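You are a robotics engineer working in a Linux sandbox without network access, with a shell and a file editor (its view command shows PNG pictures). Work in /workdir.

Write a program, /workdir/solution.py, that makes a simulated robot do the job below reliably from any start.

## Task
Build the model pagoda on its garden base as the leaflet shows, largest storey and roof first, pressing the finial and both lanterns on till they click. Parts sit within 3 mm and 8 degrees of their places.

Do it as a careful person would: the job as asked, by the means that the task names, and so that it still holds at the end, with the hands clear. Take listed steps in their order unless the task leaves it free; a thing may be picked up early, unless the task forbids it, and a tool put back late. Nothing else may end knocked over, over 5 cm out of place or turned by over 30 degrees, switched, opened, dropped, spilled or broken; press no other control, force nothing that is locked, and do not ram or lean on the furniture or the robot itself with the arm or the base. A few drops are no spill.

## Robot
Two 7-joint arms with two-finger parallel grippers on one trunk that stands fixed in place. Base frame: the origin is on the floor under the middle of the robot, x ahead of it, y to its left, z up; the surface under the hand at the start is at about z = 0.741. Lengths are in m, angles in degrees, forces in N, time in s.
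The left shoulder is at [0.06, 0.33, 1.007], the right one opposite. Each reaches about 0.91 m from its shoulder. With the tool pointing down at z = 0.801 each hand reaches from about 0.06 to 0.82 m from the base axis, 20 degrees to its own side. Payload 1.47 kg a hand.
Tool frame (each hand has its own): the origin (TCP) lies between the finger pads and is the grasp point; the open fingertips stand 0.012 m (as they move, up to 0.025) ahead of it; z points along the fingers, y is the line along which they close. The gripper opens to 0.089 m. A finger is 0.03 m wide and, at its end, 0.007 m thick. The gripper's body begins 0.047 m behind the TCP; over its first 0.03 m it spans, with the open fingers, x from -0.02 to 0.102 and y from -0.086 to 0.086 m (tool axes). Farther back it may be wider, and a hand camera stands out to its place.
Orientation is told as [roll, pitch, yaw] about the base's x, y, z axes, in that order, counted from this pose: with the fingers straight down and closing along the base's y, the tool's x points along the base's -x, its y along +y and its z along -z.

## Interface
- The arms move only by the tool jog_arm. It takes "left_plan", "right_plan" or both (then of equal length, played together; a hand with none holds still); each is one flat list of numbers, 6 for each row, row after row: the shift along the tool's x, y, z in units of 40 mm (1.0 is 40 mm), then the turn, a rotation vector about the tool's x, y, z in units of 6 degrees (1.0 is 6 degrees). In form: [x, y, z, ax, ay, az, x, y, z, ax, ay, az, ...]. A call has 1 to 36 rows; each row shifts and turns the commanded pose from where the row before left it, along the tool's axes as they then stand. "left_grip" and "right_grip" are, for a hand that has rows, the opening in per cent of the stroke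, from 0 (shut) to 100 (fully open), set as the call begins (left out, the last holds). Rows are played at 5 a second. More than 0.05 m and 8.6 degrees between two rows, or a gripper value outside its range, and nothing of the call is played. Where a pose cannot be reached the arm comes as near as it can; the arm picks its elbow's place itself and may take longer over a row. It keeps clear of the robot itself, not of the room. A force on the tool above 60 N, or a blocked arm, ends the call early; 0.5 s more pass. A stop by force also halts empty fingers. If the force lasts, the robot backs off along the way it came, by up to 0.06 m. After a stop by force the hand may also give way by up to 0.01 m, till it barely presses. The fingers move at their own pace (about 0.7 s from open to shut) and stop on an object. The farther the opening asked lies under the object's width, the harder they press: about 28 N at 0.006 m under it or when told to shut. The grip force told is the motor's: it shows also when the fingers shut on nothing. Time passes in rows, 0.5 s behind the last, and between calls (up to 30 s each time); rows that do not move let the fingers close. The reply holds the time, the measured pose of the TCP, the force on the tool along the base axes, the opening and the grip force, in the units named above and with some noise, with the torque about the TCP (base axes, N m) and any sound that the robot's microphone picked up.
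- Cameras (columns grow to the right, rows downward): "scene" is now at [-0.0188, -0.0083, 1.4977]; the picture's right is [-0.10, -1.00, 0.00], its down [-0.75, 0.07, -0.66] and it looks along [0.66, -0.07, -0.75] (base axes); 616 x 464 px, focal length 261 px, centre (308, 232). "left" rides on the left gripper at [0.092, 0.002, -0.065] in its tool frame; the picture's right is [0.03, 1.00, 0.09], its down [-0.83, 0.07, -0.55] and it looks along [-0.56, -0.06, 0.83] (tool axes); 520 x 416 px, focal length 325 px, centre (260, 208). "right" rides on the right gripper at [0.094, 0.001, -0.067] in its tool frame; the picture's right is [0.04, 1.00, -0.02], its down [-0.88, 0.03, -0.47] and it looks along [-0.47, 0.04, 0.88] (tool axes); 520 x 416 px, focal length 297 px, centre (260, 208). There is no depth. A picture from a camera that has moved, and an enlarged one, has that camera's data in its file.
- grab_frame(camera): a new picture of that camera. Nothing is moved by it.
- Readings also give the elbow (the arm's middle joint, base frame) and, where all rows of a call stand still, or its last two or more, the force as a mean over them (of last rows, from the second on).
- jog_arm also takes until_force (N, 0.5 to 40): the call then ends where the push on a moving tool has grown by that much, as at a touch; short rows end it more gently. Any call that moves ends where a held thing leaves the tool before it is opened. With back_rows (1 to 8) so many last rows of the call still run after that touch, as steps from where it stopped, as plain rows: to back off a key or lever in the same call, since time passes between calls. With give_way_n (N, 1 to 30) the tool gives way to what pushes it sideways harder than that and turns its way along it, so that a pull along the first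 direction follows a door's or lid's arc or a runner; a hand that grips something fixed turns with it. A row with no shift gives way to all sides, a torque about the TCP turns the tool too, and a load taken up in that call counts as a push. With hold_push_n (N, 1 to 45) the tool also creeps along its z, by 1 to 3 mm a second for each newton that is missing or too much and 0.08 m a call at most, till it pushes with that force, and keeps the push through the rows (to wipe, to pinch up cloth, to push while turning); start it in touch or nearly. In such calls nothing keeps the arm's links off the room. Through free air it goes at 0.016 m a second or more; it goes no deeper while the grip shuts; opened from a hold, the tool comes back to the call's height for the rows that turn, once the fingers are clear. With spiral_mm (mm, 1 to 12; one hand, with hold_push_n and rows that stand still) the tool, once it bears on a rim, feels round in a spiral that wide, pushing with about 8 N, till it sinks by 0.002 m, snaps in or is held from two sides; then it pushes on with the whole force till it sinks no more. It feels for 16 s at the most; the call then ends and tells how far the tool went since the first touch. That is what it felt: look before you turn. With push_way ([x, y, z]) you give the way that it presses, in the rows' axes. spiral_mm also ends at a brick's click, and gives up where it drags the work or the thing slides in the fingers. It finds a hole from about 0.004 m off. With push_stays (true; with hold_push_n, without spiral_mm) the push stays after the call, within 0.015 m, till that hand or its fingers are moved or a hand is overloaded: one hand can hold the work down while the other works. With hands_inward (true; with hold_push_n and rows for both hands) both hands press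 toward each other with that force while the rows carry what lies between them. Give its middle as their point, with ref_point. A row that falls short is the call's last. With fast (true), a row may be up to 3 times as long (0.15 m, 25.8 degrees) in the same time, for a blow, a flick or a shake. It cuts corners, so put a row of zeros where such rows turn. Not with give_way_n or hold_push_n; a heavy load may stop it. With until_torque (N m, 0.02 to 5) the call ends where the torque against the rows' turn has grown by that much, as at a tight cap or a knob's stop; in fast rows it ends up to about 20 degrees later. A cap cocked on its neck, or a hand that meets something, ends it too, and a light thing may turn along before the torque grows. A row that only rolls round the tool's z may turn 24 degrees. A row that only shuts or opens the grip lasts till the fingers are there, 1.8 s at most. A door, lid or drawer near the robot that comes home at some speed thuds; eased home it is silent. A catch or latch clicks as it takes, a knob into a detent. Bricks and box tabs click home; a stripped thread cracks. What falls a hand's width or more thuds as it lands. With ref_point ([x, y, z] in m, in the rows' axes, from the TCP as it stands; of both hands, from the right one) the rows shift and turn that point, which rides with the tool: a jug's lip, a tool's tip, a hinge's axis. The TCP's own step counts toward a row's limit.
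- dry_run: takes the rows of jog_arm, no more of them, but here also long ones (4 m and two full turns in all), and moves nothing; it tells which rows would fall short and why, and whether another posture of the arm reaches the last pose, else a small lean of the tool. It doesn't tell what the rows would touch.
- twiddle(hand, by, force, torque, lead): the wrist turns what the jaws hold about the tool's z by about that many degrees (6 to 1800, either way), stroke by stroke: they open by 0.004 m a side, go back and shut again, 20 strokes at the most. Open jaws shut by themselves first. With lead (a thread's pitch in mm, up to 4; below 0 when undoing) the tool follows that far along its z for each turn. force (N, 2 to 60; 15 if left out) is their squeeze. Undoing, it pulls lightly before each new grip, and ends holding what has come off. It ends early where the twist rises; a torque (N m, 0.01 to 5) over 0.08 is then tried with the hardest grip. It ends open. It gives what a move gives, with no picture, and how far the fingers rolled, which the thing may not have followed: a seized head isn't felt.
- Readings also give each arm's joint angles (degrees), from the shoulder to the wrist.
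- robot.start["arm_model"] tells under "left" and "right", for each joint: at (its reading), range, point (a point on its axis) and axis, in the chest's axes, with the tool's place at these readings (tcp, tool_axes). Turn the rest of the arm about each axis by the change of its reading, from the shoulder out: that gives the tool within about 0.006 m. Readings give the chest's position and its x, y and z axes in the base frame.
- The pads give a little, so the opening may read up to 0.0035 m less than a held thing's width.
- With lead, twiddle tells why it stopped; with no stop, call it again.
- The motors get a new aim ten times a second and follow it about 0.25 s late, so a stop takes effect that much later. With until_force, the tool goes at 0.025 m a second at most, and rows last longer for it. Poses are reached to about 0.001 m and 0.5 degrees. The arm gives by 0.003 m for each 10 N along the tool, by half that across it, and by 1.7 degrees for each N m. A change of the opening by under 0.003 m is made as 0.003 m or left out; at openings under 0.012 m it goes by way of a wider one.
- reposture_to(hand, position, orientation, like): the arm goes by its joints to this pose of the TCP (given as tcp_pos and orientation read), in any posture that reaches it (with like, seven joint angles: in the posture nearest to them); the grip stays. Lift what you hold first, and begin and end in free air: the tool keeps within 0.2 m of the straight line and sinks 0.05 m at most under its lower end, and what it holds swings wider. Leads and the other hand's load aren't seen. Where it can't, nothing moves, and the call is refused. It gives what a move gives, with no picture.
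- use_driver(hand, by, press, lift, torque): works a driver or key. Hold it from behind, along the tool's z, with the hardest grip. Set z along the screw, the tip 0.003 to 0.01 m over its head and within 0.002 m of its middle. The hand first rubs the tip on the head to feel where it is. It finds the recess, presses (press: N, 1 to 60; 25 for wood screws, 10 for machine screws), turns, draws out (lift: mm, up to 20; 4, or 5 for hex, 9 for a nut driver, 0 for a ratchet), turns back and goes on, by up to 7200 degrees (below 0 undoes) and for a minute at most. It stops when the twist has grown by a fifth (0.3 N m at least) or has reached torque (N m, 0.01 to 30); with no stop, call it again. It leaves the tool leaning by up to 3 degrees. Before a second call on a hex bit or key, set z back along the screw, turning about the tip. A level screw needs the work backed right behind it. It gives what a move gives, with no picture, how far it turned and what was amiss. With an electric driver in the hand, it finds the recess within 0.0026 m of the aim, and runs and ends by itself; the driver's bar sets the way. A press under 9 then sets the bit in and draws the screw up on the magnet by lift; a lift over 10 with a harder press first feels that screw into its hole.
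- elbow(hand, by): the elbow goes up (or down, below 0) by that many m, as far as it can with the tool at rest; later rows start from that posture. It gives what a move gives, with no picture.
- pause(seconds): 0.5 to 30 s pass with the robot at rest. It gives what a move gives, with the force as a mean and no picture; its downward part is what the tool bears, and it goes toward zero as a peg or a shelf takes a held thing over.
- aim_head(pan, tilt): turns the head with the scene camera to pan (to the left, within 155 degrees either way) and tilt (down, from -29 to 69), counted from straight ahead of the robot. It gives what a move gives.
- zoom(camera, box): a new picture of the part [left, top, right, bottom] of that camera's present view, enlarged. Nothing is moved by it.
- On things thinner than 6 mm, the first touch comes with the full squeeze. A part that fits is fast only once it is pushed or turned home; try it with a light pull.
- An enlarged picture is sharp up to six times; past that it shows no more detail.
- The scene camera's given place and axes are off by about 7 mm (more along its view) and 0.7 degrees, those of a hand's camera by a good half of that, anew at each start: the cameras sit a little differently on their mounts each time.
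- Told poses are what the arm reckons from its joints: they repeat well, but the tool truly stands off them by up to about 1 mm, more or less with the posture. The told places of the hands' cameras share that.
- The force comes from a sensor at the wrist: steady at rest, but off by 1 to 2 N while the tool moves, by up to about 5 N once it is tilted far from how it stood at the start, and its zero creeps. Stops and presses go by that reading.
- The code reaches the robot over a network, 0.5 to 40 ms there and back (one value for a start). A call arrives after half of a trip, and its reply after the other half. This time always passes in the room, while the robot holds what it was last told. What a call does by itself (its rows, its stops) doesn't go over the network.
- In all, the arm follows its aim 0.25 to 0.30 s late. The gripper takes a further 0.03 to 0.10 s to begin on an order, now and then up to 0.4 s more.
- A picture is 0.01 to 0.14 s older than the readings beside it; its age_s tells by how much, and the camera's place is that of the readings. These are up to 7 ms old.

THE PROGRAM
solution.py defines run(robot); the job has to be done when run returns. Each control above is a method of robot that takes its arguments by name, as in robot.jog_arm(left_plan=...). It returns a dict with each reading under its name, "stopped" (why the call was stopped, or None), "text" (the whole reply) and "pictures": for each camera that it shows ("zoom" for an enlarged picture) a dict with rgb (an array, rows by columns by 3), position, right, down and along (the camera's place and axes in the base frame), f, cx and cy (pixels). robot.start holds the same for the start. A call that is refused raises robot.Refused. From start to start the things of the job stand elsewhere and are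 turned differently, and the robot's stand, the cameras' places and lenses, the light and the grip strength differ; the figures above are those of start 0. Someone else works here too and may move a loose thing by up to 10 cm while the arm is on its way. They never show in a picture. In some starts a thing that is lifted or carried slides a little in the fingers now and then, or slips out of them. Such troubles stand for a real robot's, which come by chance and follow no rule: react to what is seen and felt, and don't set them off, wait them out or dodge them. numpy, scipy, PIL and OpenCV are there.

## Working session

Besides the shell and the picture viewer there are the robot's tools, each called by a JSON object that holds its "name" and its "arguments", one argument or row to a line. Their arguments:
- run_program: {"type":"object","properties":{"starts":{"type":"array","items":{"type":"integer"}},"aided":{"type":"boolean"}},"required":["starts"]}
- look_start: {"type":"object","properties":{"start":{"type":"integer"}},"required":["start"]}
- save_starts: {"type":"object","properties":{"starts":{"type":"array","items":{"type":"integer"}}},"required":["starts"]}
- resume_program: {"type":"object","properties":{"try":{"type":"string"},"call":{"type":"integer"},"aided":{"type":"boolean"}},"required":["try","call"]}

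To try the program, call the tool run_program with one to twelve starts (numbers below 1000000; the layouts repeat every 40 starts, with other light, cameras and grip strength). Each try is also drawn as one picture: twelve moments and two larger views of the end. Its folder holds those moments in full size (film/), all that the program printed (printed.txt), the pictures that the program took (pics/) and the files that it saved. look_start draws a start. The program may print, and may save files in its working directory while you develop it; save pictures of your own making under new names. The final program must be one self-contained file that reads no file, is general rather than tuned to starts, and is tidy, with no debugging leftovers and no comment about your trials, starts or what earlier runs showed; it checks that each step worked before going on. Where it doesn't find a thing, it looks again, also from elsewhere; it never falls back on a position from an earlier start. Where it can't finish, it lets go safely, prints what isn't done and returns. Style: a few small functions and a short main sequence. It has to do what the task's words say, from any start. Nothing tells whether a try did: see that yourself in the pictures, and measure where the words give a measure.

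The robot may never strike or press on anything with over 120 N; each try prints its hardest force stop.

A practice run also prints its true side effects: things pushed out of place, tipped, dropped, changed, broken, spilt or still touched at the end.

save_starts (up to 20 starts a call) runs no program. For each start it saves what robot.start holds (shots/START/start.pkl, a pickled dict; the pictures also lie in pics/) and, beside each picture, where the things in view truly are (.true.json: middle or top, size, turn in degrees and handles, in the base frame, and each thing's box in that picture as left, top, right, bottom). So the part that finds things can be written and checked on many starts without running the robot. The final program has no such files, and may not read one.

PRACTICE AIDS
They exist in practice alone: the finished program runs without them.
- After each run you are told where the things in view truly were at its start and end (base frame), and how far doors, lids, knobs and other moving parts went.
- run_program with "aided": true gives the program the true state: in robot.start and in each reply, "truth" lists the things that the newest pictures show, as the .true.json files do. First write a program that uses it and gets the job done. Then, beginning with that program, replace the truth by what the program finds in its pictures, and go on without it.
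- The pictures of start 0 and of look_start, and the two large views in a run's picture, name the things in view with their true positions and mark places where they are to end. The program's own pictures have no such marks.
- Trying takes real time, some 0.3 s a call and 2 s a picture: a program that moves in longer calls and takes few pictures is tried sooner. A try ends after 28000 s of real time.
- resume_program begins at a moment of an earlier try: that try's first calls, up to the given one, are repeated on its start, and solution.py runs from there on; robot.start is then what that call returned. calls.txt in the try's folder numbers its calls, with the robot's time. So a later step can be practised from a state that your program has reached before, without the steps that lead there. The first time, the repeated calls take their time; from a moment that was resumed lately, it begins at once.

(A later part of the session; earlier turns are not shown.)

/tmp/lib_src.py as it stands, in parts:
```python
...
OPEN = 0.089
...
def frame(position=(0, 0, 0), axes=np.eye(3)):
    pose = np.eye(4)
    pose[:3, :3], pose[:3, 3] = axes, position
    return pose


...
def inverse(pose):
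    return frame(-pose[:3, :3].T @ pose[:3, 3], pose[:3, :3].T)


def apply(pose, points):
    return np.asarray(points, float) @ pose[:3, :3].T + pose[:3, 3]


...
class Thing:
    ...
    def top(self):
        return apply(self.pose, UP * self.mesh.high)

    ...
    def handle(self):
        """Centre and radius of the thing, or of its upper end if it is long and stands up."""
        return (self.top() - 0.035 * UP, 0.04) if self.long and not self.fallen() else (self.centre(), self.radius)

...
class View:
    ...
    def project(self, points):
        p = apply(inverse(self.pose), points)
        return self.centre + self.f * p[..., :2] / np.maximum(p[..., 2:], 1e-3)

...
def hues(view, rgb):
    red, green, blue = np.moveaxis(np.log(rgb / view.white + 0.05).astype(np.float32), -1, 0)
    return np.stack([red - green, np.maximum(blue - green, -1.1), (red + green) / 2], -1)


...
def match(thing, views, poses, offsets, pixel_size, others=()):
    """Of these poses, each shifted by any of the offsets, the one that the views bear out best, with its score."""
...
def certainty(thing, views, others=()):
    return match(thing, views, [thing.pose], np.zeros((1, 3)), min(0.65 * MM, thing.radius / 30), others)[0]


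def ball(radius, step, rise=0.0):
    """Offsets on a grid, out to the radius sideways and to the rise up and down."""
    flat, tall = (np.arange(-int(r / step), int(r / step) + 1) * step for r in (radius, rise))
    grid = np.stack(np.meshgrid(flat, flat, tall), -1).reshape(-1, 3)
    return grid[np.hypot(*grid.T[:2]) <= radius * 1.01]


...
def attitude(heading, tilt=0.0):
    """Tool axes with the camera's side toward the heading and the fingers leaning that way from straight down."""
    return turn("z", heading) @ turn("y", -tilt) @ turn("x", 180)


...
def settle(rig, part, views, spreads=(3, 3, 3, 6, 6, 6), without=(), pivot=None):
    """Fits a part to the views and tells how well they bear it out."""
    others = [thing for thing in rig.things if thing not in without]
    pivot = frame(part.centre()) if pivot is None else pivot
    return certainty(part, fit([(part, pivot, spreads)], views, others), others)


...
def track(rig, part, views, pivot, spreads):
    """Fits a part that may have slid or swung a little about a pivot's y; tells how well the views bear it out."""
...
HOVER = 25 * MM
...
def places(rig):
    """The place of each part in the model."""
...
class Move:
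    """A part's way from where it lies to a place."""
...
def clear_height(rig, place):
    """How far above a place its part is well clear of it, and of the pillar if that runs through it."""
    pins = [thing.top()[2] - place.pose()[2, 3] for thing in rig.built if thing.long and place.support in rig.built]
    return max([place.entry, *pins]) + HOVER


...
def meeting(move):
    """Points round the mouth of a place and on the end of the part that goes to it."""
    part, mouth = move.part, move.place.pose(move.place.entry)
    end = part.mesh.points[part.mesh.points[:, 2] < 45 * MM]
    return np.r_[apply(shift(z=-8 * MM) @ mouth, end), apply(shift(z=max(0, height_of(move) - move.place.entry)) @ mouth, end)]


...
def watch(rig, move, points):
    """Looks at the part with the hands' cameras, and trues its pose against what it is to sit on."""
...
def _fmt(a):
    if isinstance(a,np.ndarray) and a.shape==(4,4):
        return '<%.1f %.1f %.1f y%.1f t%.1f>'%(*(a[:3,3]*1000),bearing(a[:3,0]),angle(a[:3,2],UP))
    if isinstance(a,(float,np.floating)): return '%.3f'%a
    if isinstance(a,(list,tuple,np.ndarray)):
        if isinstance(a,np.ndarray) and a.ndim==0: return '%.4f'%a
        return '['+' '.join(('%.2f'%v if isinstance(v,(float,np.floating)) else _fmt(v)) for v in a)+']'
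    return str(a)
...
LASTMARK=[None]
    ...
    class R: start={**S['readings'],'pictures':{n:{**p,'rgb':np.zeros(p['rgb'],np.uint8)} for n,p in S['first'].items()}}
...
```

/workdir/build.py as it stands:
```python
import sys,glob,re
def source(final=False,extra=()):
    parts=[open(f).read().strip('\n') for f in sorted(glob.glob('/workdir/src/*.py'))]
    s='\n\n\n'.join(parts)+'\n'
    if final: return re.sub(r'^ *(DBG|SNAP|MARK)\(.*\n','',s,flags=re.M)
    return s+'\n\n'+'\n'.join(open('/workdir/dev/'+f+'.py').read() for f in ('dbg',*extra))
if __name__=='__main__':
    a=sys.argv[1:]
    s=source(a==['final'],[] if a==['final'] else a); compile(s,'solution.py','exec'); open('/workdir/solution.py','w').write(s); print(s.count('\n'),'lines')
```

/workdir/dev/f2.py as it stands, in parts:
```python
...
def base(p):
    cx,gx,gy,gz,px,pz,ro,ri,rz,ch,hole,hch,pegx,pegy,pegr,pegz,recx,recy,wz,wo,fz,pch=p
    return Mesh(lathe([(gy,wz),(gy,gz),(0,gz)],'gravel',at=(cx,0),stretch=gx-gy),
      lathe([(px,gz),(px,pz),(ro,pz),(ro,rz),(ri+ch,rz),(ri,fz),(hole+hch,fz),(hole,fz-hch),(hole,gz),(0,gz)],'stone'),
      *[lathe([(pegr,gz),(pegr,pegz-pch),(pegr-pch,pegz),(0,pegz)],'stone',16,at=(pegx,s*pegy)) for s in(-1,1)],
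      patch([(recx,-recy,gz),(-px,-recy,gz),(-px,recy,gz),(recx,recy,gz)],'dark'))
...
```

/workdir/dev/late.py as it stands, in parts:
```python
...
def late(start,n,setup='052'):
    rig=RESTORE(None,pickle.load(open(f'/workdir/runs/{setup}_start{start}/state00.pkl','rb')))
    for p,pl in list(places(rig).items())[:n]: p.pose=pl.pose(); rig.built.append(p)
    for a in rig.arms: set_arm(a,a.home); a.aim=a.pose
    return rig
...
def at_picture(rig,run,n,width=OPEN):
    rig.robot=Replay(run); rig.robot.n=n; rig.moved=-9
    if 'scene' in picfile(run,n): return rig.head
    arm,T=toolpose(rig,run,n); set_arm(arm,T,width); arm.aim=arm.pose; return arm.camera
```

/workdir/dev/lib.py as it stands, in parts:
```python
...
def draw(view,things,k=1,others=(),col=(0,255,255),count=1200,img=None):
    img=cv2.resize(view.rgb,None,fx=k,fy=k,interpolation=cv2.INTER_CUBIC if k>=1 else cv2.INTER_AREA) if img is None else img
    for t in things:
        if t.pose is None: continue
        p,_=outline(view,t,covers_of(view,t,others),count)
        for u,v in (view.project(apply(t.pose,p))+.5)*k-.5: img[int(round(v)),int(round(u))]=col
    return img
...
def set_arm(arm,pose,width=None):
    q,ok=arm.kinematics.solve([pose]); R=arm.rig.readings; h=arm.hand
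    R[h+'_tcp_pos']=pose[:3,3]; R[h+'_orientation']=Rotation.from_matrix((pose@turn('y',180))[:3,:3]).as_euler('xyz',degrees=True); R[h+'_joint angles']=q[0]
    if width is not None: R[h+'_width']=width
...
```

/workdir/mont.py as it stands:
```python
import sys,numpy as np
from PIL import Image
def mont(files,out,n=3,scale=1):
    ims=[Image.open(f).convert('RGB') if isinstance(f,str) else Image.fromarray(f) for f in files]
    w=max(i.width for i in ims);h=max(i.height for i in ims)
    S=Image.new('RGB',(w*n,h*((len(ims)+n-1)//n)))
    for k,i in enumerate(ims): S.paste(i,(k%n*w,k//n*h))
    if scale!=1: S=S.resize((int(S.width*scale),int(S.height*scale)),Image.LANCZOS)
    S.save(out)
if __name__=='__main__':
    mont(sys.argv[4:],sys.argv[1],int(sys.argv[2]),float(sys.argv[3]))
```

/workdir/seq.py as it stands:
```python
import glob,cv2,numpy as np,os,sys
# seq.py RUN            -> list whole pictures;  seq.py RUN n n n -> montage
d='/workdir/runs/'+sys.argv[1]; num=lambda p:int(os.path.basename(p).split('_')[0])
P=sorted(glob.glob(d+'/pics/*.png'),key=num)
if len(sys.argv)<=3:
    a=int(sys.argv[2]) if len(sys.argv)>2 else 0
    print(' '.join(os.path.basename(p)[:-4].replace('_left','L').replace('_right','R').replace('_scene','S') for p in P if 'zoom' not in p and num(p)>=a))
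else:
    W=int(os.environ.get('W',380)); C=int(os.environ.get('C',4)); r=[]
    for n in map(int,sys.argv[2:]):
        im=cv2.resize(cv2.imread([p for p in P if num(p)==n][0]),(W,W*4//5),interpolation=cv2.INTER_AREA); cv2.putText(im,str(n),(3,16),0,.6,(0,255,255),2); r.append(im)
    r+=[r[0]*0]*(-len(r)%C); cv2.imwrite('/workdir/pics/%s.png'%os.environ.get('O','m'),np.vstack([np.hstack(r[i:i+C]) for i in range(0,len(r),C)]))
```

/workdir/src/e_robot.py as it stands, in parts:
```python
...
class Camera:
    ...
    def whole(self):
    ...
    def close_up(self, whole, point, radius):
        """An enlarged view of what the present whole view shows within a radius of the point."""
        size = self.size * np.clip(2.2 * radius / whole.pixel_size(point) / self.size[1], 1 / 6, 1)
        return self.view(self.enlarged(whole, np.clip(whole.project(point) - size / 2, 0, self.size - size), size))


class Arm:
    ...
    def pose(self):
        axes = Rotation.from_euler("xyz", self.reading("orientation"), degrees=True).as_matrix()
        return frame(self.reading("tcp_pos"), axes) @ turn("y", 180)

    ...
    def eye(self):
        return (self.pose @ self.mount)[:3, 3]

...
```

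```bash
cd /workdir && cat dev/lib.py dev/late.py dev/dbg.py | cut -c1-220; cat runs/055_start164/pics/1009_zoom.json; sed -n 1,60p src/i_plan.py
```

```text
import sys,json,pickle,glob,time
sys.path.insert(0,'/workdir')
from mont import mont
from build import source
open('/tmp/lib_src.py','w').write(source())
exec(compile(source(),'/tmp/lib_src.py','exec'))
np.set_printoptions(precision=3,suppress=True,linewidth=170)
def picture(f):
    d=json.load(open(f.replace('.png','.json'))); d['rgb']=cv2.imread(f)[...,::-1].copy(); return d
def pview(f,corr=np.eye(4),white=150.):
    p=picture(f); return View(p['rgb'],camera_pose(p)@corr,p['f'],np.array([p['cx'],p['cy']])-.5,np.ones(3)*white,np.zeros((0,4,3)))
def draw(view,things,k=1,others=(),col=(0,255,255),count=1200,img=None):
    img=cv2.resize(view.rgb,None,fx=k,fy=k,interpolation=cv2.INTER_CUBIC if k>=1 else cv2.INTER_AREA) if img is None else img
    for t in things:
        if t.pose is None: continue
        p,_=outline(view,t,covers_of(view,t,others),count)
        for u,v in (view.project(apply(t.pose,p))+.5)*k-.5: img[int(round(v)),int(round(u))]=col
    return img
class Fake:
    class Refused(Exception): pass
    def __init__(s,n): s.start=pickle.load(open(f'/workdir/shots/{n%40}/start.pkl','rb'))
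def set_arm(arm,pose,width=None):
    q,ok=arm.kinematics.solve([pose]); R=arm.rig.readings; h=arm.hand
    R[h+'_tcp_pos']=pose[:3,3]; R[h+'_orientation']=Rotation.from_matrix((pose@turn('y',180))[:3,:3]).as_euler('xyz',degrees=True); R[h+'_joint angles']=q[0]
    if width is not None: R[h+'_width']=width
def snap(f):
    f=glob.glob('/workdir/runs/'+f+'*.pkl')[0]; D=pickle.load(open(f,'rb')); return RESTORE(None,D['state']),[UNPACK(v) for v in D['views']]
def six(T): return untwist(T)*np.repeat([1000,57.3],3)
# rig of a late moment of a final-build run: setup state from run 052, first n parts put in their places
import warnings; warnings.simplefilter("ignore")
from lib import *
def late(start,n,setup='052'):
    rig=RESTORE(None,pickle.load(open(f'/workdir/runs/{setup}_start{start}/state00.pkl','rb')))
    for p,pl in list(places(rig).items())[:n]: p.pose=pl.pose(); rig.built.append(p)
    for a in rig.arms: set_arm(a,a.home); a.aim=a.pose
    return rig
def picfile(run,n): return glob.glob(f'/workdir/runs/{run}/pics/{n:03d}_*.png')[0]
def toolpose(rig,run,n):
    f=picfile(run,n); arm=rig.arms['right' in f]; return arm,camera_pose(picture(f))@inverse(arm.mount)
class Replay:
    class Refused(Exception): pass
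    def __init__(s,run): s.run=run
    def grab_frame(s,camera,**k): p=picture(picfile(s.run,s.n)); s.n+=1; return dict(pictures={camera:p,'zoom':p})
    zoom=grab_frame
def at_picture(rig,run,n,width=OPEN):
    rig.robot=Replay(run); rig.robot.n=n; rig.moved=-9
    if 'scene' in picfile(run,n): return rig.head
    arm,T=toolpose(rig,run,n); set_arm(arm,T,width); arm.aim=arm.pose; return arm.camera
import time as _time, pickle as _pickle, os as _os
def _fmt(a):
    if isinstance(a,np.ndarray) and a.shape==(4,4):
        return '<%.1f %.1f %.1f y%.1f t%.1f>'%(*(a[:3,3]*1000),bearing(a[:3,0]),angle(a[:3,2],UP))
    if isinstance(a,(float,np.floating)): return '%.3f'%a
    if isinstance(a,(list,tuple,np.ndarray)):
        if isinstance(a,np.ndarray) and a.ndim==0: return '%.4f'%a
        return '['+' '.join(('%.2f'%v if isinstance(v,(float,np.floating)) else _fmt(v)) for v in a)+']'
    return str(a)
_T0=_time.time()
_OUT=[None]
def DBG(*a): print('%4d'%(_time.time()-_T0),*[_fmt(v) for v in a],file=_OUT[0],flush=True)
def PACK(v): return dict(jpg=cv2.imencode('.png',v.rgb)[1],pose=v.pose,f=v.f,centre=v.centre,white=v.white,covers=v.covers)
def UNPACK(d): return View(cv2.imdecode(d['jpg'],1),d['pose'],d['f'],d['centre'],d['white'],d['covers'])
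def SAVE(n,o): _pickle.dump(o,open(n+'.pkl','wb'))
LASTMARK=[None]
def MARK(*a): LASTMARK[0]=a

_N=[0,0]
def OVERLAY(view,things,others,k=1,count=500,col=(0,255,255)):
    img=cv2.resize(view.rgb,None,fx=k,fy=k,interpolation=cv2.INTER_CUBIC)
    for t in things:
        if t.pose is None: continue
        p,_=outline(view,t,covers_of(view,t,others),count)
        for u,v in (view.project(apply(t.pose,p))+.5)*k-.5: img[int(round(v)),int(round(u))]=col
    return img
def STATE(rig):
    return dict(calls=_N[1],snaps=_N[0],readings={k:v for k,v in rig.readings.items() if k not in('pictures','truth')},first={c.name:{**c.first,'rgb':np.shape(c.first['rgb'])} for c in [rig.head]+[a.camera for a in rig.a
      cams=[(c.correction,c.green,c.grey_by_green) for c in [rig.head]+[a.camera for a in rig.arms]],arms=[(a.mount,a.aim) for a in rig.arms],scale=rig.base.mm/MM,poses=[t.pose for t in rig.things],built=[rig.parts.index
def RESTORE(robot,S):
    class R: start={**S['readings'],'pictures':{n:{**p,'rgb':np.zeros(p['rgb'],np.uint8)} for n,p in S['first'].items()}}
    rig=Rig(R); rig.robot=robot; _N[:]=S['snaps'],S['calls']
    for c,v in zip([rig.head]+[a.camera for a in rig.arms],S['cams']): c.correction,c.green,c.grey_by_green=v
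    for a,v in zip(rig.arms,S['arms']): a.mount,a.aim=v
    furnish(rig,S['poses'][3],S['scale'])
    for t,p in zip(rig.things,S['poses']): t.pose=p
    rig.built=[rig.parts[k] for k in S['built']]
    return rig
SNAPPING=[False]
def SNAP(name,views,things,rig):
    if not SNAPPING[0]: return
    _N[0]+=1; n='s%03d_%s_%s'%(_N[0],name,things[-1].name.replace(' ',''))
    cv2.imwrite(n+'.jpg',np.hstack([OVERLAY(v,things,rig.things) for v in views])[...,::-1],[1,96])
    SAVE(n,dict(state=STATE(rig),views=[dict(PACK(v),jpg=cv2.imencode('.jpg',v.rgb,[1,97])[1]) for v in views]))
{"position": [0.7682, 0.2053, 1.0406], "right": [-0.5484, 0.2237, 0.8058], "down": [-0.6923, 0.4191, -0.5875], "along": [-0.4691, -0.8799, -0.075], "f": 1570.4, "cx": 336.1, "cy": 385.6, "age_s": 0.039}# ---------------------------------------------------------------- where parts go and how to hold them

HOVER = 25 * MM
PARTING = 60 * MM         # between the hands, before and after one hands a part to the other
AWKWARD, HARD = 6, 8      # costs of a move


@dataclass
class Place:
    """Where a part is to go."""
    support: Thing
    offset: np.ndarray      # the part's pose in the support's frame
    entry: float = 0.0      # how far above that it first meets anything
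    guide: Thing = None     # what it meets there, if not the support
    clicks: bool = False
    drop: float = 0.0       # how far above its seat it is let go
    slant: float = 0.0      # how much its way down leans toward the front
    gap: float = 5 * MM     # how far above the entry it is lined up, so as to be well seen

    def pose(self, height=0.0):
        pose = level(self.support.pose) @ shift(-self.slant * max(0, height - self.entry), 0, height) @ self.offset
        if self.guide:
            pose[:2, 3] += (self.guide.top() - pose[:3, 3])[:2] * np.clip(height / self.entry, 0, 1)
        return pose


def places(rig):
    """The place of each part in the model."""
    base, mm = rig.base, rig.base.mm
    left, right, steps, *tower, pole, cap, spire, tip = rig.parts
    return {left: Place(base, shift(-81.5 * mm, 48 * mm, 13.44 * mm), 5.8 * mm, clicks=True, drop=1.5 * mm),
            right: Place(base, shift(-81.5 * mm, -48 * mm, 13.44 * mm), 5.8 * mm, clicks=True, drop=1.5 * mm),
            steps: Place(base, shift(-47.3 * mm, 0, 9.1 * mm), 3.6 * mm, drop=1 * mm, slant=0.16, gap=HOVER),
            **{part: Place(below, shift(z=below.shape.seat * mm), below.shape.entry * mm)
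               for below, part in zip([base] + tower, tower)},
            pole: Place(base, shift(z=13.44 * mm), 209 * mm, tower[-2], drop=2 * mm, gap=HOVER),
            cap: Place(tower[-1], shift(z=tower[-1].shape.seat * mm), 58.5 * mm, pole, drop=7.5 * mm),
            spire: Place(cap, shift(z=cap.shape.seat * mm), 47 * mm, pole, drop=2.5 * mm),
            tip: Place(spire, shift(z=(spire.shape.seat + 2) * mm), 6.6 * mm, pole, clicks=True, drop=2 * mm)}


def shallowness(inset):
    """The cost of a hold that reaches only so far in from the pads' edges: a slight slide would end it."""
    return np.interp(inset / MM, (2, 9), (1, 0))


class Grips:
    """The ways to hold a part: tool poses in its frame, by turn about its axis and by kind of grip."""

    def __init__(self, part):
        self.part, self.turns, kinds = part, np.arange(0, 360, min(part.shape.period, 180)), []
        for group, (band, pitch) in enumerate(itertools.product(part.shape.bands, range(-140, 141, 10))):
            width, length, low, high = np.array(band[:4]) * part.mm
            spots = np.stack(np.meshgrid(np.linspace(-0.47, 0.47, 15) * length, 0,
                                         np.linspace(-0.47, 0.47, 15) * (high - low)), -1).reshape(-1, 3)
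            side, _, ahead = apply(inverse(attitude(0, pitch)), spots).T
            middle = (band[4:] or [np.eye(4)])[0] @ shift(z=(low + high) / 2)
            pads = max(1, max(length, 12 * MM) * (high - low) / (30 * 12 * MM ** 2))
            for aside, depth in itertools.product(np.arange(-12, 13, 4) * MM, np.r_[-8:0:2, 0:6, 6:19:2] * MM):
                inset = np.minimum(depth - ahead, 15 * MM - np.abs(side - aside))
```

```bash
cd /workdir && cat mk.py | cut -c1-250; tail -30 runs/052_start156/solution.py | cut -c1-200; python3 mk.py 0; diff <(tail -30 solution.py) <(tail -30 runs/052_start156/solution.py) | head
```

```text
import sys,pickle
from build import source
upto=int(sys.argv[1]) if len(sys.argv)>1 else 99
res=[pickle.dumps(d.get('state',d)) for f in sys.argv[2:] for d in [pickle.load(open(f,'rb'))]]
import os
s=source(False,['m_main']+os.environ.get('X','').split())+'\nUPTO=%d\nRESUME=%r\n'%(upto,res); compile(s,'s','exec'); open('/workdir/solution.py','w').write(s)
for f,r in zip(sys.argv[2:],res): print(f,'call',pickle.loads(r)['calls'])
    return _mount(rig,part,mishaps)
def VERDICT(rig):
    T=rig.call('grab_frame',camera='scene').get('truth') or []; SAVE('endtruth',T)
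    poses=[p.pose for p in rig.parts]; out={}
    for p,pl in places(rig).items():
        p.pose=replace(pl,guide=None).pose(); key=p.name.replace('left ','').replace('right ','').rstrip(' 12345')
        for t in T:
            if key in t['name'] and np.linalg.norm(t['centre']-p.centre())<0.015:
                out[rig.parts.index(p)]=np.r_[(t['centre']-p.centre())*1000,t.get('tilt',0),0 if p.shape.period==ROUND else wrap(t['yaw']-bearing(rig.base.pose[:3,0]),90)]
    for p,q in zip(rig.parts,poses): p.pose=q
    if out:
        A=np.array(list(out.values())); d=np.median(A,0)*(1,1,1,0,1); A-=d
        DBG('VERDICT',d,'worst',np.abs(A).max(0),'unseen',[k for k in range(17) if k not in out and k not in (5,7,9,11,13)])
def run(robot):
    import traceback
    _OUT[0]=open('dbg.txt','w'); SNAPPING[0]=True; rig=None
    try:
        if RESUME and robot.start.get('t',1)>0: rig=RESTORE(robot,min(map(_pickle.loads,RESUME),key=lambda S:sum(np.abs(np.subtract(S['readings'][k],robot.start[k])).sum() for k in ('left_joint angles
        else: rig=Rig(robot); twice_if_needed(get_ready,rig); twice_if_needed(survey,rig,rig.parts[0]); SAVE('state_first',STATE(rig)); clear_site(rig)
        build(rig)
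    except _Stop: pass
    except Exception: DBG(traceback.format_exc()[-900:] if not isinstance(__import__('sys').exc_info()[1],Trouble) else 'ENDED %s'%__import__('sys').exc_info()[1])
    for arm in rig.arms:
        with contextlib.suppress(Trouble): arm.retire()
    try: SAVE('state_end',STATE(rig)); VERDICT(rig)
    except Exception: DBG(traceback.format_exc()[-500:])
    rig.call('aim_head',pan=150,tilt=0); DBG('done',rig.readings['t'],'calls',_N[1],'built',len(rig.built))

UPTO=0
RESUME=[]
```

{"name": "run_program", "arguments": {
  "starts": [164,173],
  "aided": true
}}

```text
start 164: the program ran to its end; ended at 188 s after 127 calls; force stops 0; side effects: none; picture: runs/056_start164/film.png
truly, at the start (base frame, m): pagoda storey middle [0.567, -0.214, 0.767], turned -166.0 degrees; pagoda roof middle [0.706, 0.127, 0.758], turned 92.0 degrees; pagoda storey middle [0.563, -0.123, 0.764], turned -14.0 degrees; pagoda roof middle [0.702, 0.255, 0.758], turned -88.0 degrees; pagoda storey middle [0.584, -0.39, 0.764], turned 150.0 degrees; pagoda roof middle [0.577, 0.299, 0.758], turned 84.0 degrees; pagoda storey middle [0.581, -0.315, 0.764], turned -22.0 degrees; pagoda roof middle [0.737, 0.358, 0.759], turned -105.0 degrees; pagoda storey middle [0.652, -0.15, 0.764], turned 153.0 degrees; pagoda roof middle [0.571, 0.171, 0.758], turned -124.0 degrees; heart pillar middle [0.731, -0.398, 0.88], turned -140.0 degrees; spire block middle [0.649, -0.202, 0.754], turned -65.0 degrees; ringed spire middle [0.675, -0.377, 0.767], turned -31.0 degrees; stone stair middle [0.757, -0.235, 0.755], turned -78.0 degrees; spire finial middle [0.757, -0.382, 0.755], turned 17.0 degrees; stone lantern middle [0.714, -0.214, 0.767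], turned 173.0 degrees
truly, at the end (base frame, m): pagoda roof middle [0.706, 0.127, 0.758], turned 92.0 degrees; pagoda roof middle [0.702, 0.255, 0.758], turned -88.0 degrees; pagoda storey middle [0.584, -0.39, 0.764], turned 150.0 degrees; pagoda roof middle [0.577, 0.299, 0.758], turned 84.0 degrees; pagoda roof middle [0.737, 0.358, 0.759], turned -105.0 degrees; pagoda roof middle [0.571, 0.171, 0.758], turned -124.0 degrees; bunch of keys middle [0.554, 0.56, 0.744], turned -25.0 degrees

start 173: the program ran to its end; ended at 179 s after 117 calls; force stops 0; side effects: none; picture: runs/056_start173/film.png
truly, at the start (base frame, m): pagoda storey middle [0.475, -0.326, 0.771], turned 101.0 degrees; pagoda roof middle [0.664, 0.12, 0.762], turned 180.0 degrees; pagoda storey middle [0.518, -0.231, 0.768], turned 11.0 degrees; pagoda roof middle [0.655, 0.003, 0.762], turned 175.0 degrees; pagoda storey middle [0.474, -0.457, 0.768], turned 164.0 degrees; pagoda roof middle [0.547, 0.072, 0.762], turned 82.0 degrees; pagoda storey middle [0.483, -0.395, 0.768], turned 97.0 degrees; pagoda roof middle [0.555, 0.179, 0.762], turned 74.0 degrees; pagoda storey middle [0.576, -0.246, 0.768], turned 8.0 degrees; pagoda roof middle [0.688, 0.264, 0.762], turned 30.0 degrees; heart pillar middle [0.611, -0.505, 0.881], turned -15.0 degrees; spire block middle [0.553, -0.288, 0.758], turned 65.0 degrees; ringed spire middle [0.539, -0.46, 0.771], turned 27.0 degrees; stone stair middle [0.663, -0.302, 0.759], turned 71.0 degrees; spire finial middle [0.551, -0.498, 0.759], turned -122.0 degrees; stone lantern middle [0.609, -0.336, 0.771], turned 26.0 degrees
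truly, at the end (base frame, m): pagoda storey middle [0.475, -0.326, 0.771], turned 101.0 degrees; pagoda roof middle [0.664, 0.12, 0.762], turned 180.0 degrees; pagoda roof middle [0.655, 0.003, 0.762], turned 175.0 degrees; pagoda storey middle [0.474, -0.457, 0.768], turned 164.0 degrees; pagoda roof middle [0.547, 0.072, 0.762], turned 82.0 degrees; pagoda storey middle [0.483, -0.395, 0.768], turned 97.0 degrees; pagoda roof middle [0.555, 0.179, 0.762], turned 74.0 degrees; pagoda roof middle [0.688, 0.264, 0.762], turned 30.0 degrees; bunch of keys middle [0.584, 0.475, 0.748], turned 2.0 degrees; wind-up radio crank middle [0.71, 0.377, 0.844], turned to -0.0 degrees (shut 0.0, open 360.0)
truly, parts that move: wind-up radio crank turns from 0 (shut) to 360 (open) degrees: -0 at the start, -0 to -0 on the way, -0 at the end
```

```bash
cd /workdir && cp bak/final_16.py solution.py; ls runs/056_start164 | tail -8; W=330 python3 seq.py 055_start165 1110 1111 1119 1121 1129 1130 1133 1134 1141 1142 1152 1153;  sed -n 1138,1165p runs/055_start165/calls.txt | tr '\n' ';'
```

```text
pics
printed.txt
s001_survey_finial.jpg
s001_survey_finial.pkl
solution.py
state00.pkl
state_end.pkl
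state_first.pkl
1138 1355.5 s reposture_to;1139 1356.5 s jog_arm;1140 1356.5 s grab_frame;1141 1356.5 s zoom;1142 1356.5 s zoom;1143 1356.6 s zoom;1144 1356.6 s zoom;1145 1358.1 s reposture_to;1146 1359.1 s jog_arm;1147 1359.1 s grab_frame;1148 1359.1 s zoom;1149 1359.1 s zoom;1150 1359.1 s zoom;1151 1359.1 s zoom;1152 1391.2 s reposture_to;1153 1393.4 s reposture_to;1154 1394.4 s jog_arm;1155 1394.4 s grab_frame;1156 1394.4 s zoom;1157 1394.4 s zoom;1158 1394.4 s zoom;1159 1394.5 s zoom;1160 1396.7 s reposture_to;1161 1397.6 s jog_arm;1162 1397.6 s grab_frame;1163 1397.7 s zoom;1164 1397.7 s zoom;1165 1397.7 s zoom;
```

View /workdir/pics/m.png

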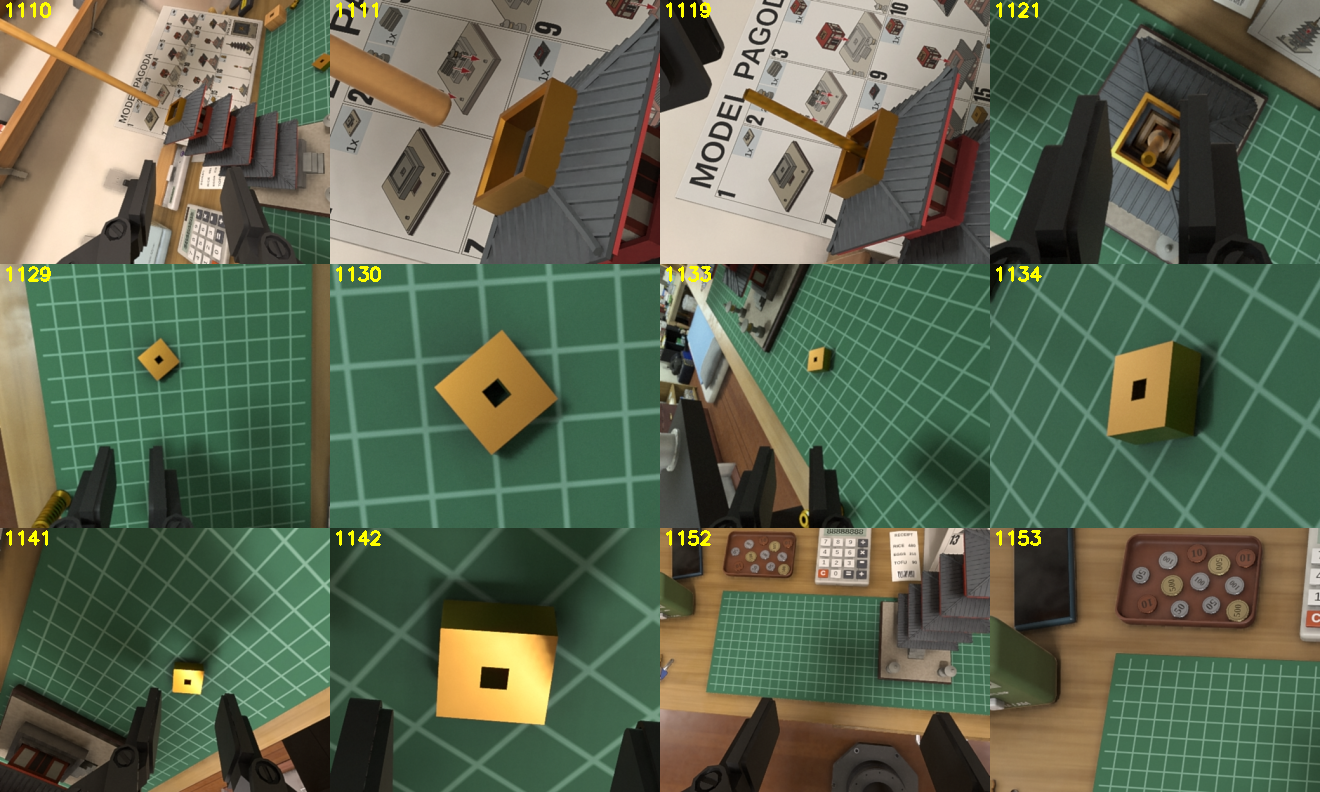

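```bash
cd /workdir && sed -n 1078,1094p runs/055_start165/calls.txt | tr '\n' ';'; echo; sed -n '/    def follow/,$p' src/e_robot.py | sed -n 1,190p; grep -n "def settle" -A14 src/*.py; grep -n "^SURE\|ABSENT.*=" src/*.py | head -3; grep -n "def pillar\|def block\|def spire" -A10 src/b_shapes.py
```

```text
1078 1298.4 s reposture_to;1079 1299.5 s jog_arm;1080 1301.5 s reposture_to;1081 1302.7 s reposture_to;1082 1303.7 s pause;1083 1303.7 s grab_frame;1084 1303.7 s zoom;1085 1306.7 s jog_arm;1086 1308.6 s jog_arm;1087 1311.4 s jog_arm;1088 1316.7 s jog_arm;1089 1317.8 s jog_arm;1090 1319.2 s jog_arm;1091 1321.0 s reposture_to;1092 1322.8 s reposture_to;1093 1324.1 s jog_arm;1094 1324.1 s grab_frame;
    def follow(self, poses, **options):
        """Leads the tool through these poses, one a row; tells why it was stopped, if it was."""
        for k in range(0, len(poses), 36):
            stretch = poses[k:k + 36]
            rows = np.array([untwist(inverse(a) @ b) for a, b in zip([self.aim] + stretch, stretch)])
            options[f"{self.hand}_plan"] = (rows / np.repeat([40 * MM, np.radians(6)], 3)).ravel().tolist()
            stopped = self.rig.call("jog_arm", **options)["stopped"]
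            self.note_aim(stretch[-1], stopped)
            if stopped:
                return stopped
        return None

    def slide(self, goal, step=20 * MM, rest=0, **options):
        """Goes straight to a pose in rows of this length, then rests for some rows."""
        distance, degrees = apart(self.aim, goal)
        count = int(np.ceil(max(distance / step, degrees / 4, 1)))
        return self.follow([blend(self.aim, goal, min(1, (k + 1) / count)) for k in range(count + rest)], **options)

    def grip(self, width):
        self.slide(self.aim, rest=1, **{f"{self.hand}_grip": float(np.clip(width / OPEN * 100, 0, 100))})

    def looking_at(self, point, tool, distance, below=0.0):
        """The pose with these tool axes from which the camera sees the point so far below its picture's middle."""
        return frame(point - apply(tool @ self.mount @ turn("x", -below), UP * distance)) @ tool

    def faces(self, point):
        """Whether the point lies near and in front of the hand's camera."""
        seen = apply(inverse(self.pose @ self.mount), point)
        return bool(0 < seen[2] < 0.45 and np.abs(seen[:2]).max() < 0.75 * seen[2])

    def within_reach(self, poses, keep_off=()):
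        """Those of the poses that the arm can take up with room to spare."""
        postures, reached = self.kinematics.solve(poses)
        easy = np.flatnonzero(reached & (self.kinematics.strain(postures) < 0.7))
        return [poses[k] for k in easy[self.gaps(postures, keep_off)[0][easy].min(1) >= 25 * MM]]

    def headroom(self, pose):
        """The narrowest gap on the joints' straight way to a pose."""
        way = np.linspace(self.reading("joint angles"), self.kinematics.solve([pose])[0][0], 8)
        return self.gaps(way[2:])[0].min()
src/g_survey.py:58:def settle(rig, part, views, spreads=(3, 3, 3, 6, 6, 6), without=(), pivot=None):
src/g_survey.py-59-    """Fits a part to the views and tells how well they bear it out."""
src/g_survey.py-60-    others = [thing for thing in rig.things if thing not in without]
src/g_survey.py-61-    pivot = frame(part.centre()) if pivot is None else pivot
src/g_survey.py-62-    return certainty(part, fit([(part, pivot, spreads)], views, others), others)
src/g_survey.py-63-
src/g_survey.py-64-
src/g_survey.py-65-def guess(rig, part, views, spot, without=()):
src/g_survey.py-66-    """The score and the pose at which the views best show a part resting near a spot."""
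src/g_survey.py-67-    size = min(part.radius / 22, 3 * MM)
src/g_survey.py-68-    others, flat = [thing for thing in rig.things if thing not in without], ball(0.85 * part.radius, size)
src/g_survey.py-69-    offsets = np.concatenate([flat + UP * step_under(rig.base, spot + flat)]
src/g_survey.py-70-                             + [flat[~on_mat(rig.mat, spot + flat)] - UP * drop * MM for drop in (3.5, 7)])
src/g_survey.py-71-    rough, fine = [], []
src/g_survey.py-72-    for rest in part.shape.rests:
src/g_survey.py:3:ABSENT, FAINT, SURE = 0.2, 0.26, 0.42      # scores of a match
70:def block():
71-    profile = [(4, 0), (10.75, 0), (11.52, 0.8), (11.52, 11.55), (2.8, 11.55), (2.8, 1.1), (4, 0)]
72-    return Shape([lathe(profile, "gold")], tiers((11.52, 11.55)), "gold", 90, ((23.05, 23, 0, 11.5),), 11.55,
73-                 rests=leaning(0, 90))
74-
75-
76-def ringed_spire():
77-    profile = [(2.8, 0), (8.65, 0), (8.65, 1.9), (4.5, 5.75), (4.5, 8), (7.85, 8), (7.85, 9.45), (6.3, 34.9),
78-               (6.3, 36.3), (4.5, 36.3), (4.5, 38.4), (2.8, 38.4), (2.8, 0)]
79-    colours = ["gold"] * 5 + ["any", "gold", "any"] + ["gold"] * 3 + ["any"]
80-    return Shape([lathe(profile, colours, 20)], tiers((8.65, 5), (7.4, 30), (6.2, 36.3), (4.5, 38.4)), "gold", ROUND,
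--
90:def pillar():
91-    profile = [(0, 0), (3.6, 0), (4.8, 1.5), (4.8, SHAFT), (2.4, SHAFT), (2.4, 262.4), (1.1, 263.9), (0, 263.9)]
92-    return Shape([lathe(profile, ["wood"] * 4 + ["gold"] * 3, 20)], tiers((4.8, SHAFT), (2.4, 263.9)), "gold", ROUND,
93-                 ((4.8, 0, 225, 262),), rests=leaning(0, 90))
94-
95-
96-def holder():
97-    return Shape([lathe([(19, 0), (19, 28), (5.6, 28), (5.6, 0)], "wood")], [box(20, 22, (0, 28))], "wood", 90)
98-
99-
100-def garden_base():
```

```bash
cd /workdir && cat > dev/r1.py <<'E'
from late import *
import lib
run='055_start173'; rig=late(173,13,'056'); P=rig.parts[13]; pl=places(rig)[P]
print('pillar',lib._fmt(P.pose), 'base',lib._fmt(rig.base.pose))
def two(n,focus,r,w=OPEN):
    cam=at_picture(rig,run,n,w); whole=cam.whole(); return cam.close_up(whole,focus,r),whole
ims=[]; origin=P.pose; store={}
for n in (905,969,1129,1393,1460,1521):
    P.pose=origin; v=two(n,*P.handle(),w=0.015)
    if n>905: P.pose=match(P,v,[origin],ball(.012,.001),.001,rig.things)[1]; settle(rig,P,v,(1.5,1.5,1,.1,.1,.3))
    s=settle(rig,P,v[:1],(1.5,1.5,1,.1,.1,.3)); print(n,round(s,3),np.array(LASTMARK[0]),lib._fmt(P.pose)); ims.append(draw(v[0],[P],others=rig.things))
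for a in rig.arms: set_arm(a,a.home)
for ns in ((920,927),(983,990),(1144,1151)):
    P.pose=pl.pose(pl.entry+HOVER); views=[x for n in ns for x in two(n,P.pose[:3,3],.05)]
    pivot=frame(P.top())@attitude(0,0)
    s=track(rig,P,views,pivot,(2,.5,2,1.5,4,1.5)); print(ns,round(s,3),round(certainty(P,views,rig.things),3),np.array(LASTMARK[0]),lib._fmt(P.pose))
    for v in views: print('   ',round(certainty(P,[v],rig.things),3),np.array(LASTMARK[0]))
    ims+=[draw(v,[P],others=rig.things) for v in views[:(4 if ns[0]==920 else 1)]]
    v=views[0]; px=v.project(apply(P.pose,np.array([[0,0,.01]]))).round().astype(int)[0]; print('hue',hues(v,v.rgb[px[1],px[0]].astype(float)),v.white)
cv2.imwrite('pics/r1.png',np.vstack([np.hstack([cv2.resize(i,(330,264),interpolation=cv2.INTER_AREA) for i in ims[k:k+4]]) for k in (0,4,8)])[...,::-1])
E
python3 dev/r1.py
```

```text
pillar <610.8 -504.3 752.2 y0.1 t0.1> base <616.0 -124.0 752.2 y-6.3 t0.0>
905 0.422 [0.501 0.725 0.15 ] <610.8 -504.0 752.4 y0.1 t0.1>
969 0.378 [0.456 0.702 0.15 ] <611.2 -503.4 752.1 y0.1 t0.1>
1129 0.141 [0.199 0.511 0.15 ] <620.2 -494.0 752.3 y0.1 t0.2>
1393 0.163 [0.215 0.582 0.15 ] <614.8 -493.8 752.1 y0.1 t0.1>
1460 0.144 [0.197 0.542 0.15 ] <617.2 -503.8 752.3 y0.1 t0.1>
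1521 0.19 [0.247 0.607 0.15 ] <612.6 -492.7 752.2 y0.1 t0.2>
(920, 927) 0.156 0.159 [0.415 0.15  0.159] <616.9 -126.3 992.9 y-7.2 t0.5>
    0.125 [0.325 0.15  0.15 ]
    0.137 [0.359 0.15  0.159]
    0.074 [0.193 0.15  0.15 ]
    0.106 [0.277 0.15  0.15 ]
hue [ 0.333 -0.262 -0.152] [151.394 153.58  139.402]
(983, 990) 0.153 0.153 [0.4   0.15  0.165] <618.9 -126.0 992.8 y-6.1 t0.7>
    0.118 [0.309 0.15  0.15 ]
    0.138 [0.362 0.15  0.165]
    0.066 [0.173 0.15  0.15 ]
    0.103 [0.27 0.15 0.15]
hue [ 0.333 -0.278 -0.185] [162.055 163.627 149.016]
(1144, 1151) 0.093 0.085 [0.223 0.15  0.16 ] <617.9 -126.6 993.4 y-6.0 t0.8>
    0.073 [0.19 0.15 0.15]
    0.096 [0.25 0.15 0.16]
    0.054 [0.141 0.15  0.15 ]
    0.093 [0.243 0.15  0.15 ]
hue [ 0.313 -0.282 -0.093] [153.526 153.58  139.402]
```

View /workdir/pics/r1.png

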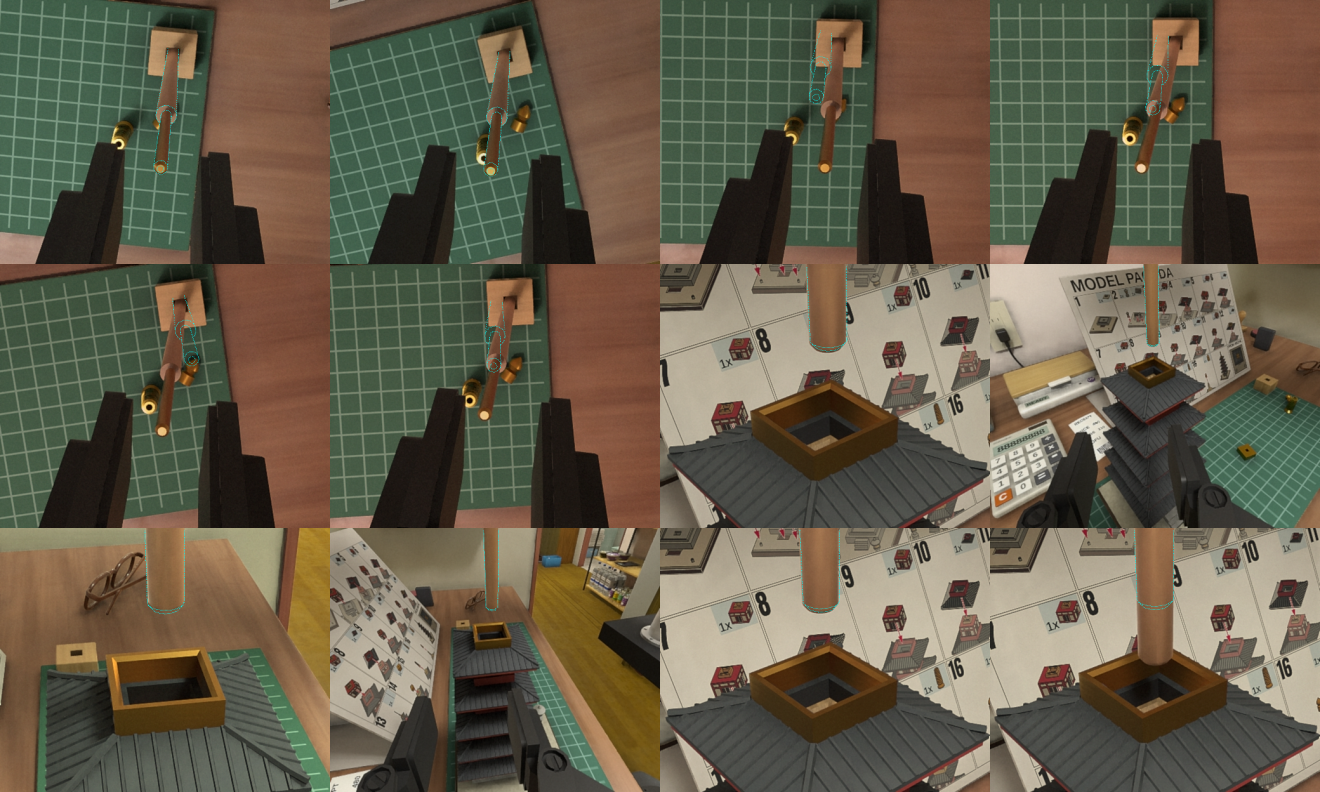

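```bash
cd /workdir && cat > dev/r2.py <<'E'
from late import *
import lib
run='055_start164'; rig=late(164,14,'056'); P=rig.parts[13]; B=rig.parts[14]; pl=places(rig)[B]; L,R=rig.arms
print('base',lib._fmt(rig.base.pose),'scale',rig.base.mm*1000)
ims=[]
def SN(name,views,things,rig): ims.extend(draw(v,things,others=rig.things) for v in views)
lib.SNAP=SN
def stand(n,w):
    at_picture(rig,run,n+2,w); at_picture(rig,run,n)
stand(974,.015); mv=Move(0,R,P,np.eye(4),.0048,places(rig)[P]) if 0 else None
import dataclasses; print([f.name for f in dataclasses.fields(Move)])
class M: pass
mv=M(); mv.arm,mv.part,mv.place=R,P,places(rig)[P]; f,r=P.handle(); watch(rig,mv,f+np.array([[-.8],[.8]])*r)
mv.part,mv.place=B,pl
for k,n in enumerate((1002,1008,1014,1027,1034,1053,1059)):
    stand(n,.0225)
    if k==0: B.pose=pl.pose(clear_height(rig,pl)); R.load=B; R.hold=inverse(R.pose)@B.pose
    B.pose=R.pose@R.hold; watch(rig,mv,meeting(mv)); print(n,'tool',lib._fmt(R.pose),'block',lib._fmt(B.pose))
ims=[ims[k] for k in (0,1,2,3,4,5)]
cv2.imwrite('pics/r1.png',np.vstack([np.hstack(ims[k::2]) for k in (0,1)])[...,::-1])
E
python3 dev/r2.py | cut -c1-260; sed -n 985,1075p runs/055_start164/calls.txt | awk '{printf "%s %s;",$2,substr($4,1,3)}'
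```

```text
base <683.9 -8.8 748.2 y1.3 t0.0> scale 1.0027059191197802
['cost', 'part', 'arm', 'tool', 'width', 'place', 'push', 'onward']
   3   watch 0.459 off [-0.31 0.87 1.10 0.04 -0.00 -0.00] moved [-0.33 0.76 1.10 0.04 -0.00 -0.00] support [0.33 0.40 0.33 0.50 0.45] tip [683.87 -8.79 961.91]
   4   watch 0.545 off [0.28 1.35 25.82 -0.10 -0.16 0.40] moved [-0.68 -1.33 0.12 0.04 0.16 -0.41] support [0.32 0.27] tip [682.73 -8.22 1027.39]
1002 tool <683.6 -8.7 1083.1 y1.7 t160.2> block <683.0 -6.9 1052.1 y1.7 t0.2>
   4   watch 0.495 off [1.87 -0.21 5.07 0.14 -0.33 0.11] moved [1.72 -0.20 0.75 0.14 0.14 0.34] support [0.28 0.16] tip [682.73 -8.22 1027.39]
1008 tool <683.3 -10.6 1062.4 y1.7 t160.1> block <684.6 -8.4 1031.3 y1.4 t0.4>
   5   watch 0.505 off [0.76 -0.68 4.70 -0.02 -0.20 0.13] moved [0.19 0.39 0.05 -0.13 -0.11 -0.06] support [0.28 0.17] tip [682.73 -8.22 1027.39]
1014 tool <682.0 -10.7 1062.1 y1.7 t160.1> block <683.5 -8.9 1030.9 y1.4 t0.2>
   6   watch 0.506 off [-0.01 -0.75 7.08 -0.02 0.41 0.40] moved [0.13 0.03 0.28 0.05 -0.09 0.01] support [0.31 0.19] tip [682.73 -8.22 1027.39]
1027 tool <681.4 -10.7 1064.7 y2.0 t160.7> block <682.7 -9.0 1033.3 y1.7 t0.4>
   7   watch 0.498 off [-0.63 0.47 4.97 0.08 -0.33 0.29] moved [-0.03 -0.35 -0.48 0.04 0.17 0.09] support [0.32 0.18] tip [682.73 -8.22 1027.39]
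1034 tool <680.6 -9.9 1062.1 y2.0 t160.1> block <682.1 -7.8 1031.2 y1.6 t0.3>
   8   watch 0.511 off [0.52 -1.13 7.47 -0.28 -0.13 0.50] moved [0.06 0.32 0.24 -0.12 -0.09 -0.24] support [0.32 0.16] tip [682.73 -8.22 1027.39]
1053 tool <681.7 -11.0 1064.8 y2.0 t160.2> block <683.3 -9.3 1033.7 y1.8 t0.3>
   8   watch 0.499 off [-0.11 -0.42 4.11 -0.34 0.55 0.01] moved [-0.35 0.56 0.03 -0.07 -0.18 -0.04] support [0.28 0.17] tip [682.73 -8.22 1027.39]
1059 tool <681.7 -9.7 1061.6 y1.5 t160.7> block <682.6 -8.6 1030.3 y1.3 t0.6>
1298.5 jog;1299.2 jog;1301.5 jog;1302.2 jog;1304.5 jog;1305.3 jog;1307.5 jog;1308.2 jog;1310.4 jog;1311.2 jog;1311.9 jog;1311.9 gra;1312.0 zoo;1312.0 gra;1312.0 zoo;1313.5 jog;1315.1 jog;1315.1 gra;1315.1 zoo;1315.2 gra;1315.2 zoo;1317.9 jog;1318.7 jog;1321.0 jog;1321.8 jog;1324.0 jog;1324.8 jog;1327.1 jog;1327.9 jog;1330.1 jog;1330.8 jog;1333.1 jog;1333.8 jog;1336.1 jog;1336.8 jog;1339.2 jog;1340.0 jog;1342.2 jog;1343.0 jog;1345.2 jog;1346.0 jog;1346.7 jog;1348.1 jog;1350.8 jog;1356.0 jog;1361.7 jog;1362.9 jog;1364.2 jog;1366.7 rep;1368.3 rep;1369.4 pau;1369.4 gra;1369.4 zoo;1371.0 rep;1371.9 rep;1373.0 rep;1374.0 rep;1374.9 rep;1375.9 rep;1376.8 rep;1377.8 pau;1377.9 gra;1377.9 zoo;1380.7 rep;1383.1 rep;1384.1 pau;1384.2 gra;1384.2 zoo;1385.5 zoo;1385.5 zoo;1385.6 zoo;1385.9 zoo;1388.4 jog;1390.6 rep;1391.6 pau;1391.6 gra;1391.7 zoo;1394.7 jog;1396.3 jog;1399.0 jog;1404.4 jog;1406.9 jog;1409.8 rep;1410.8 pau;1410.9 gra;1410.9 zoo;1411.0 gra;1411.0 zoo;1412.6 jog;1414.0 jog;1414.0 gra;
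```

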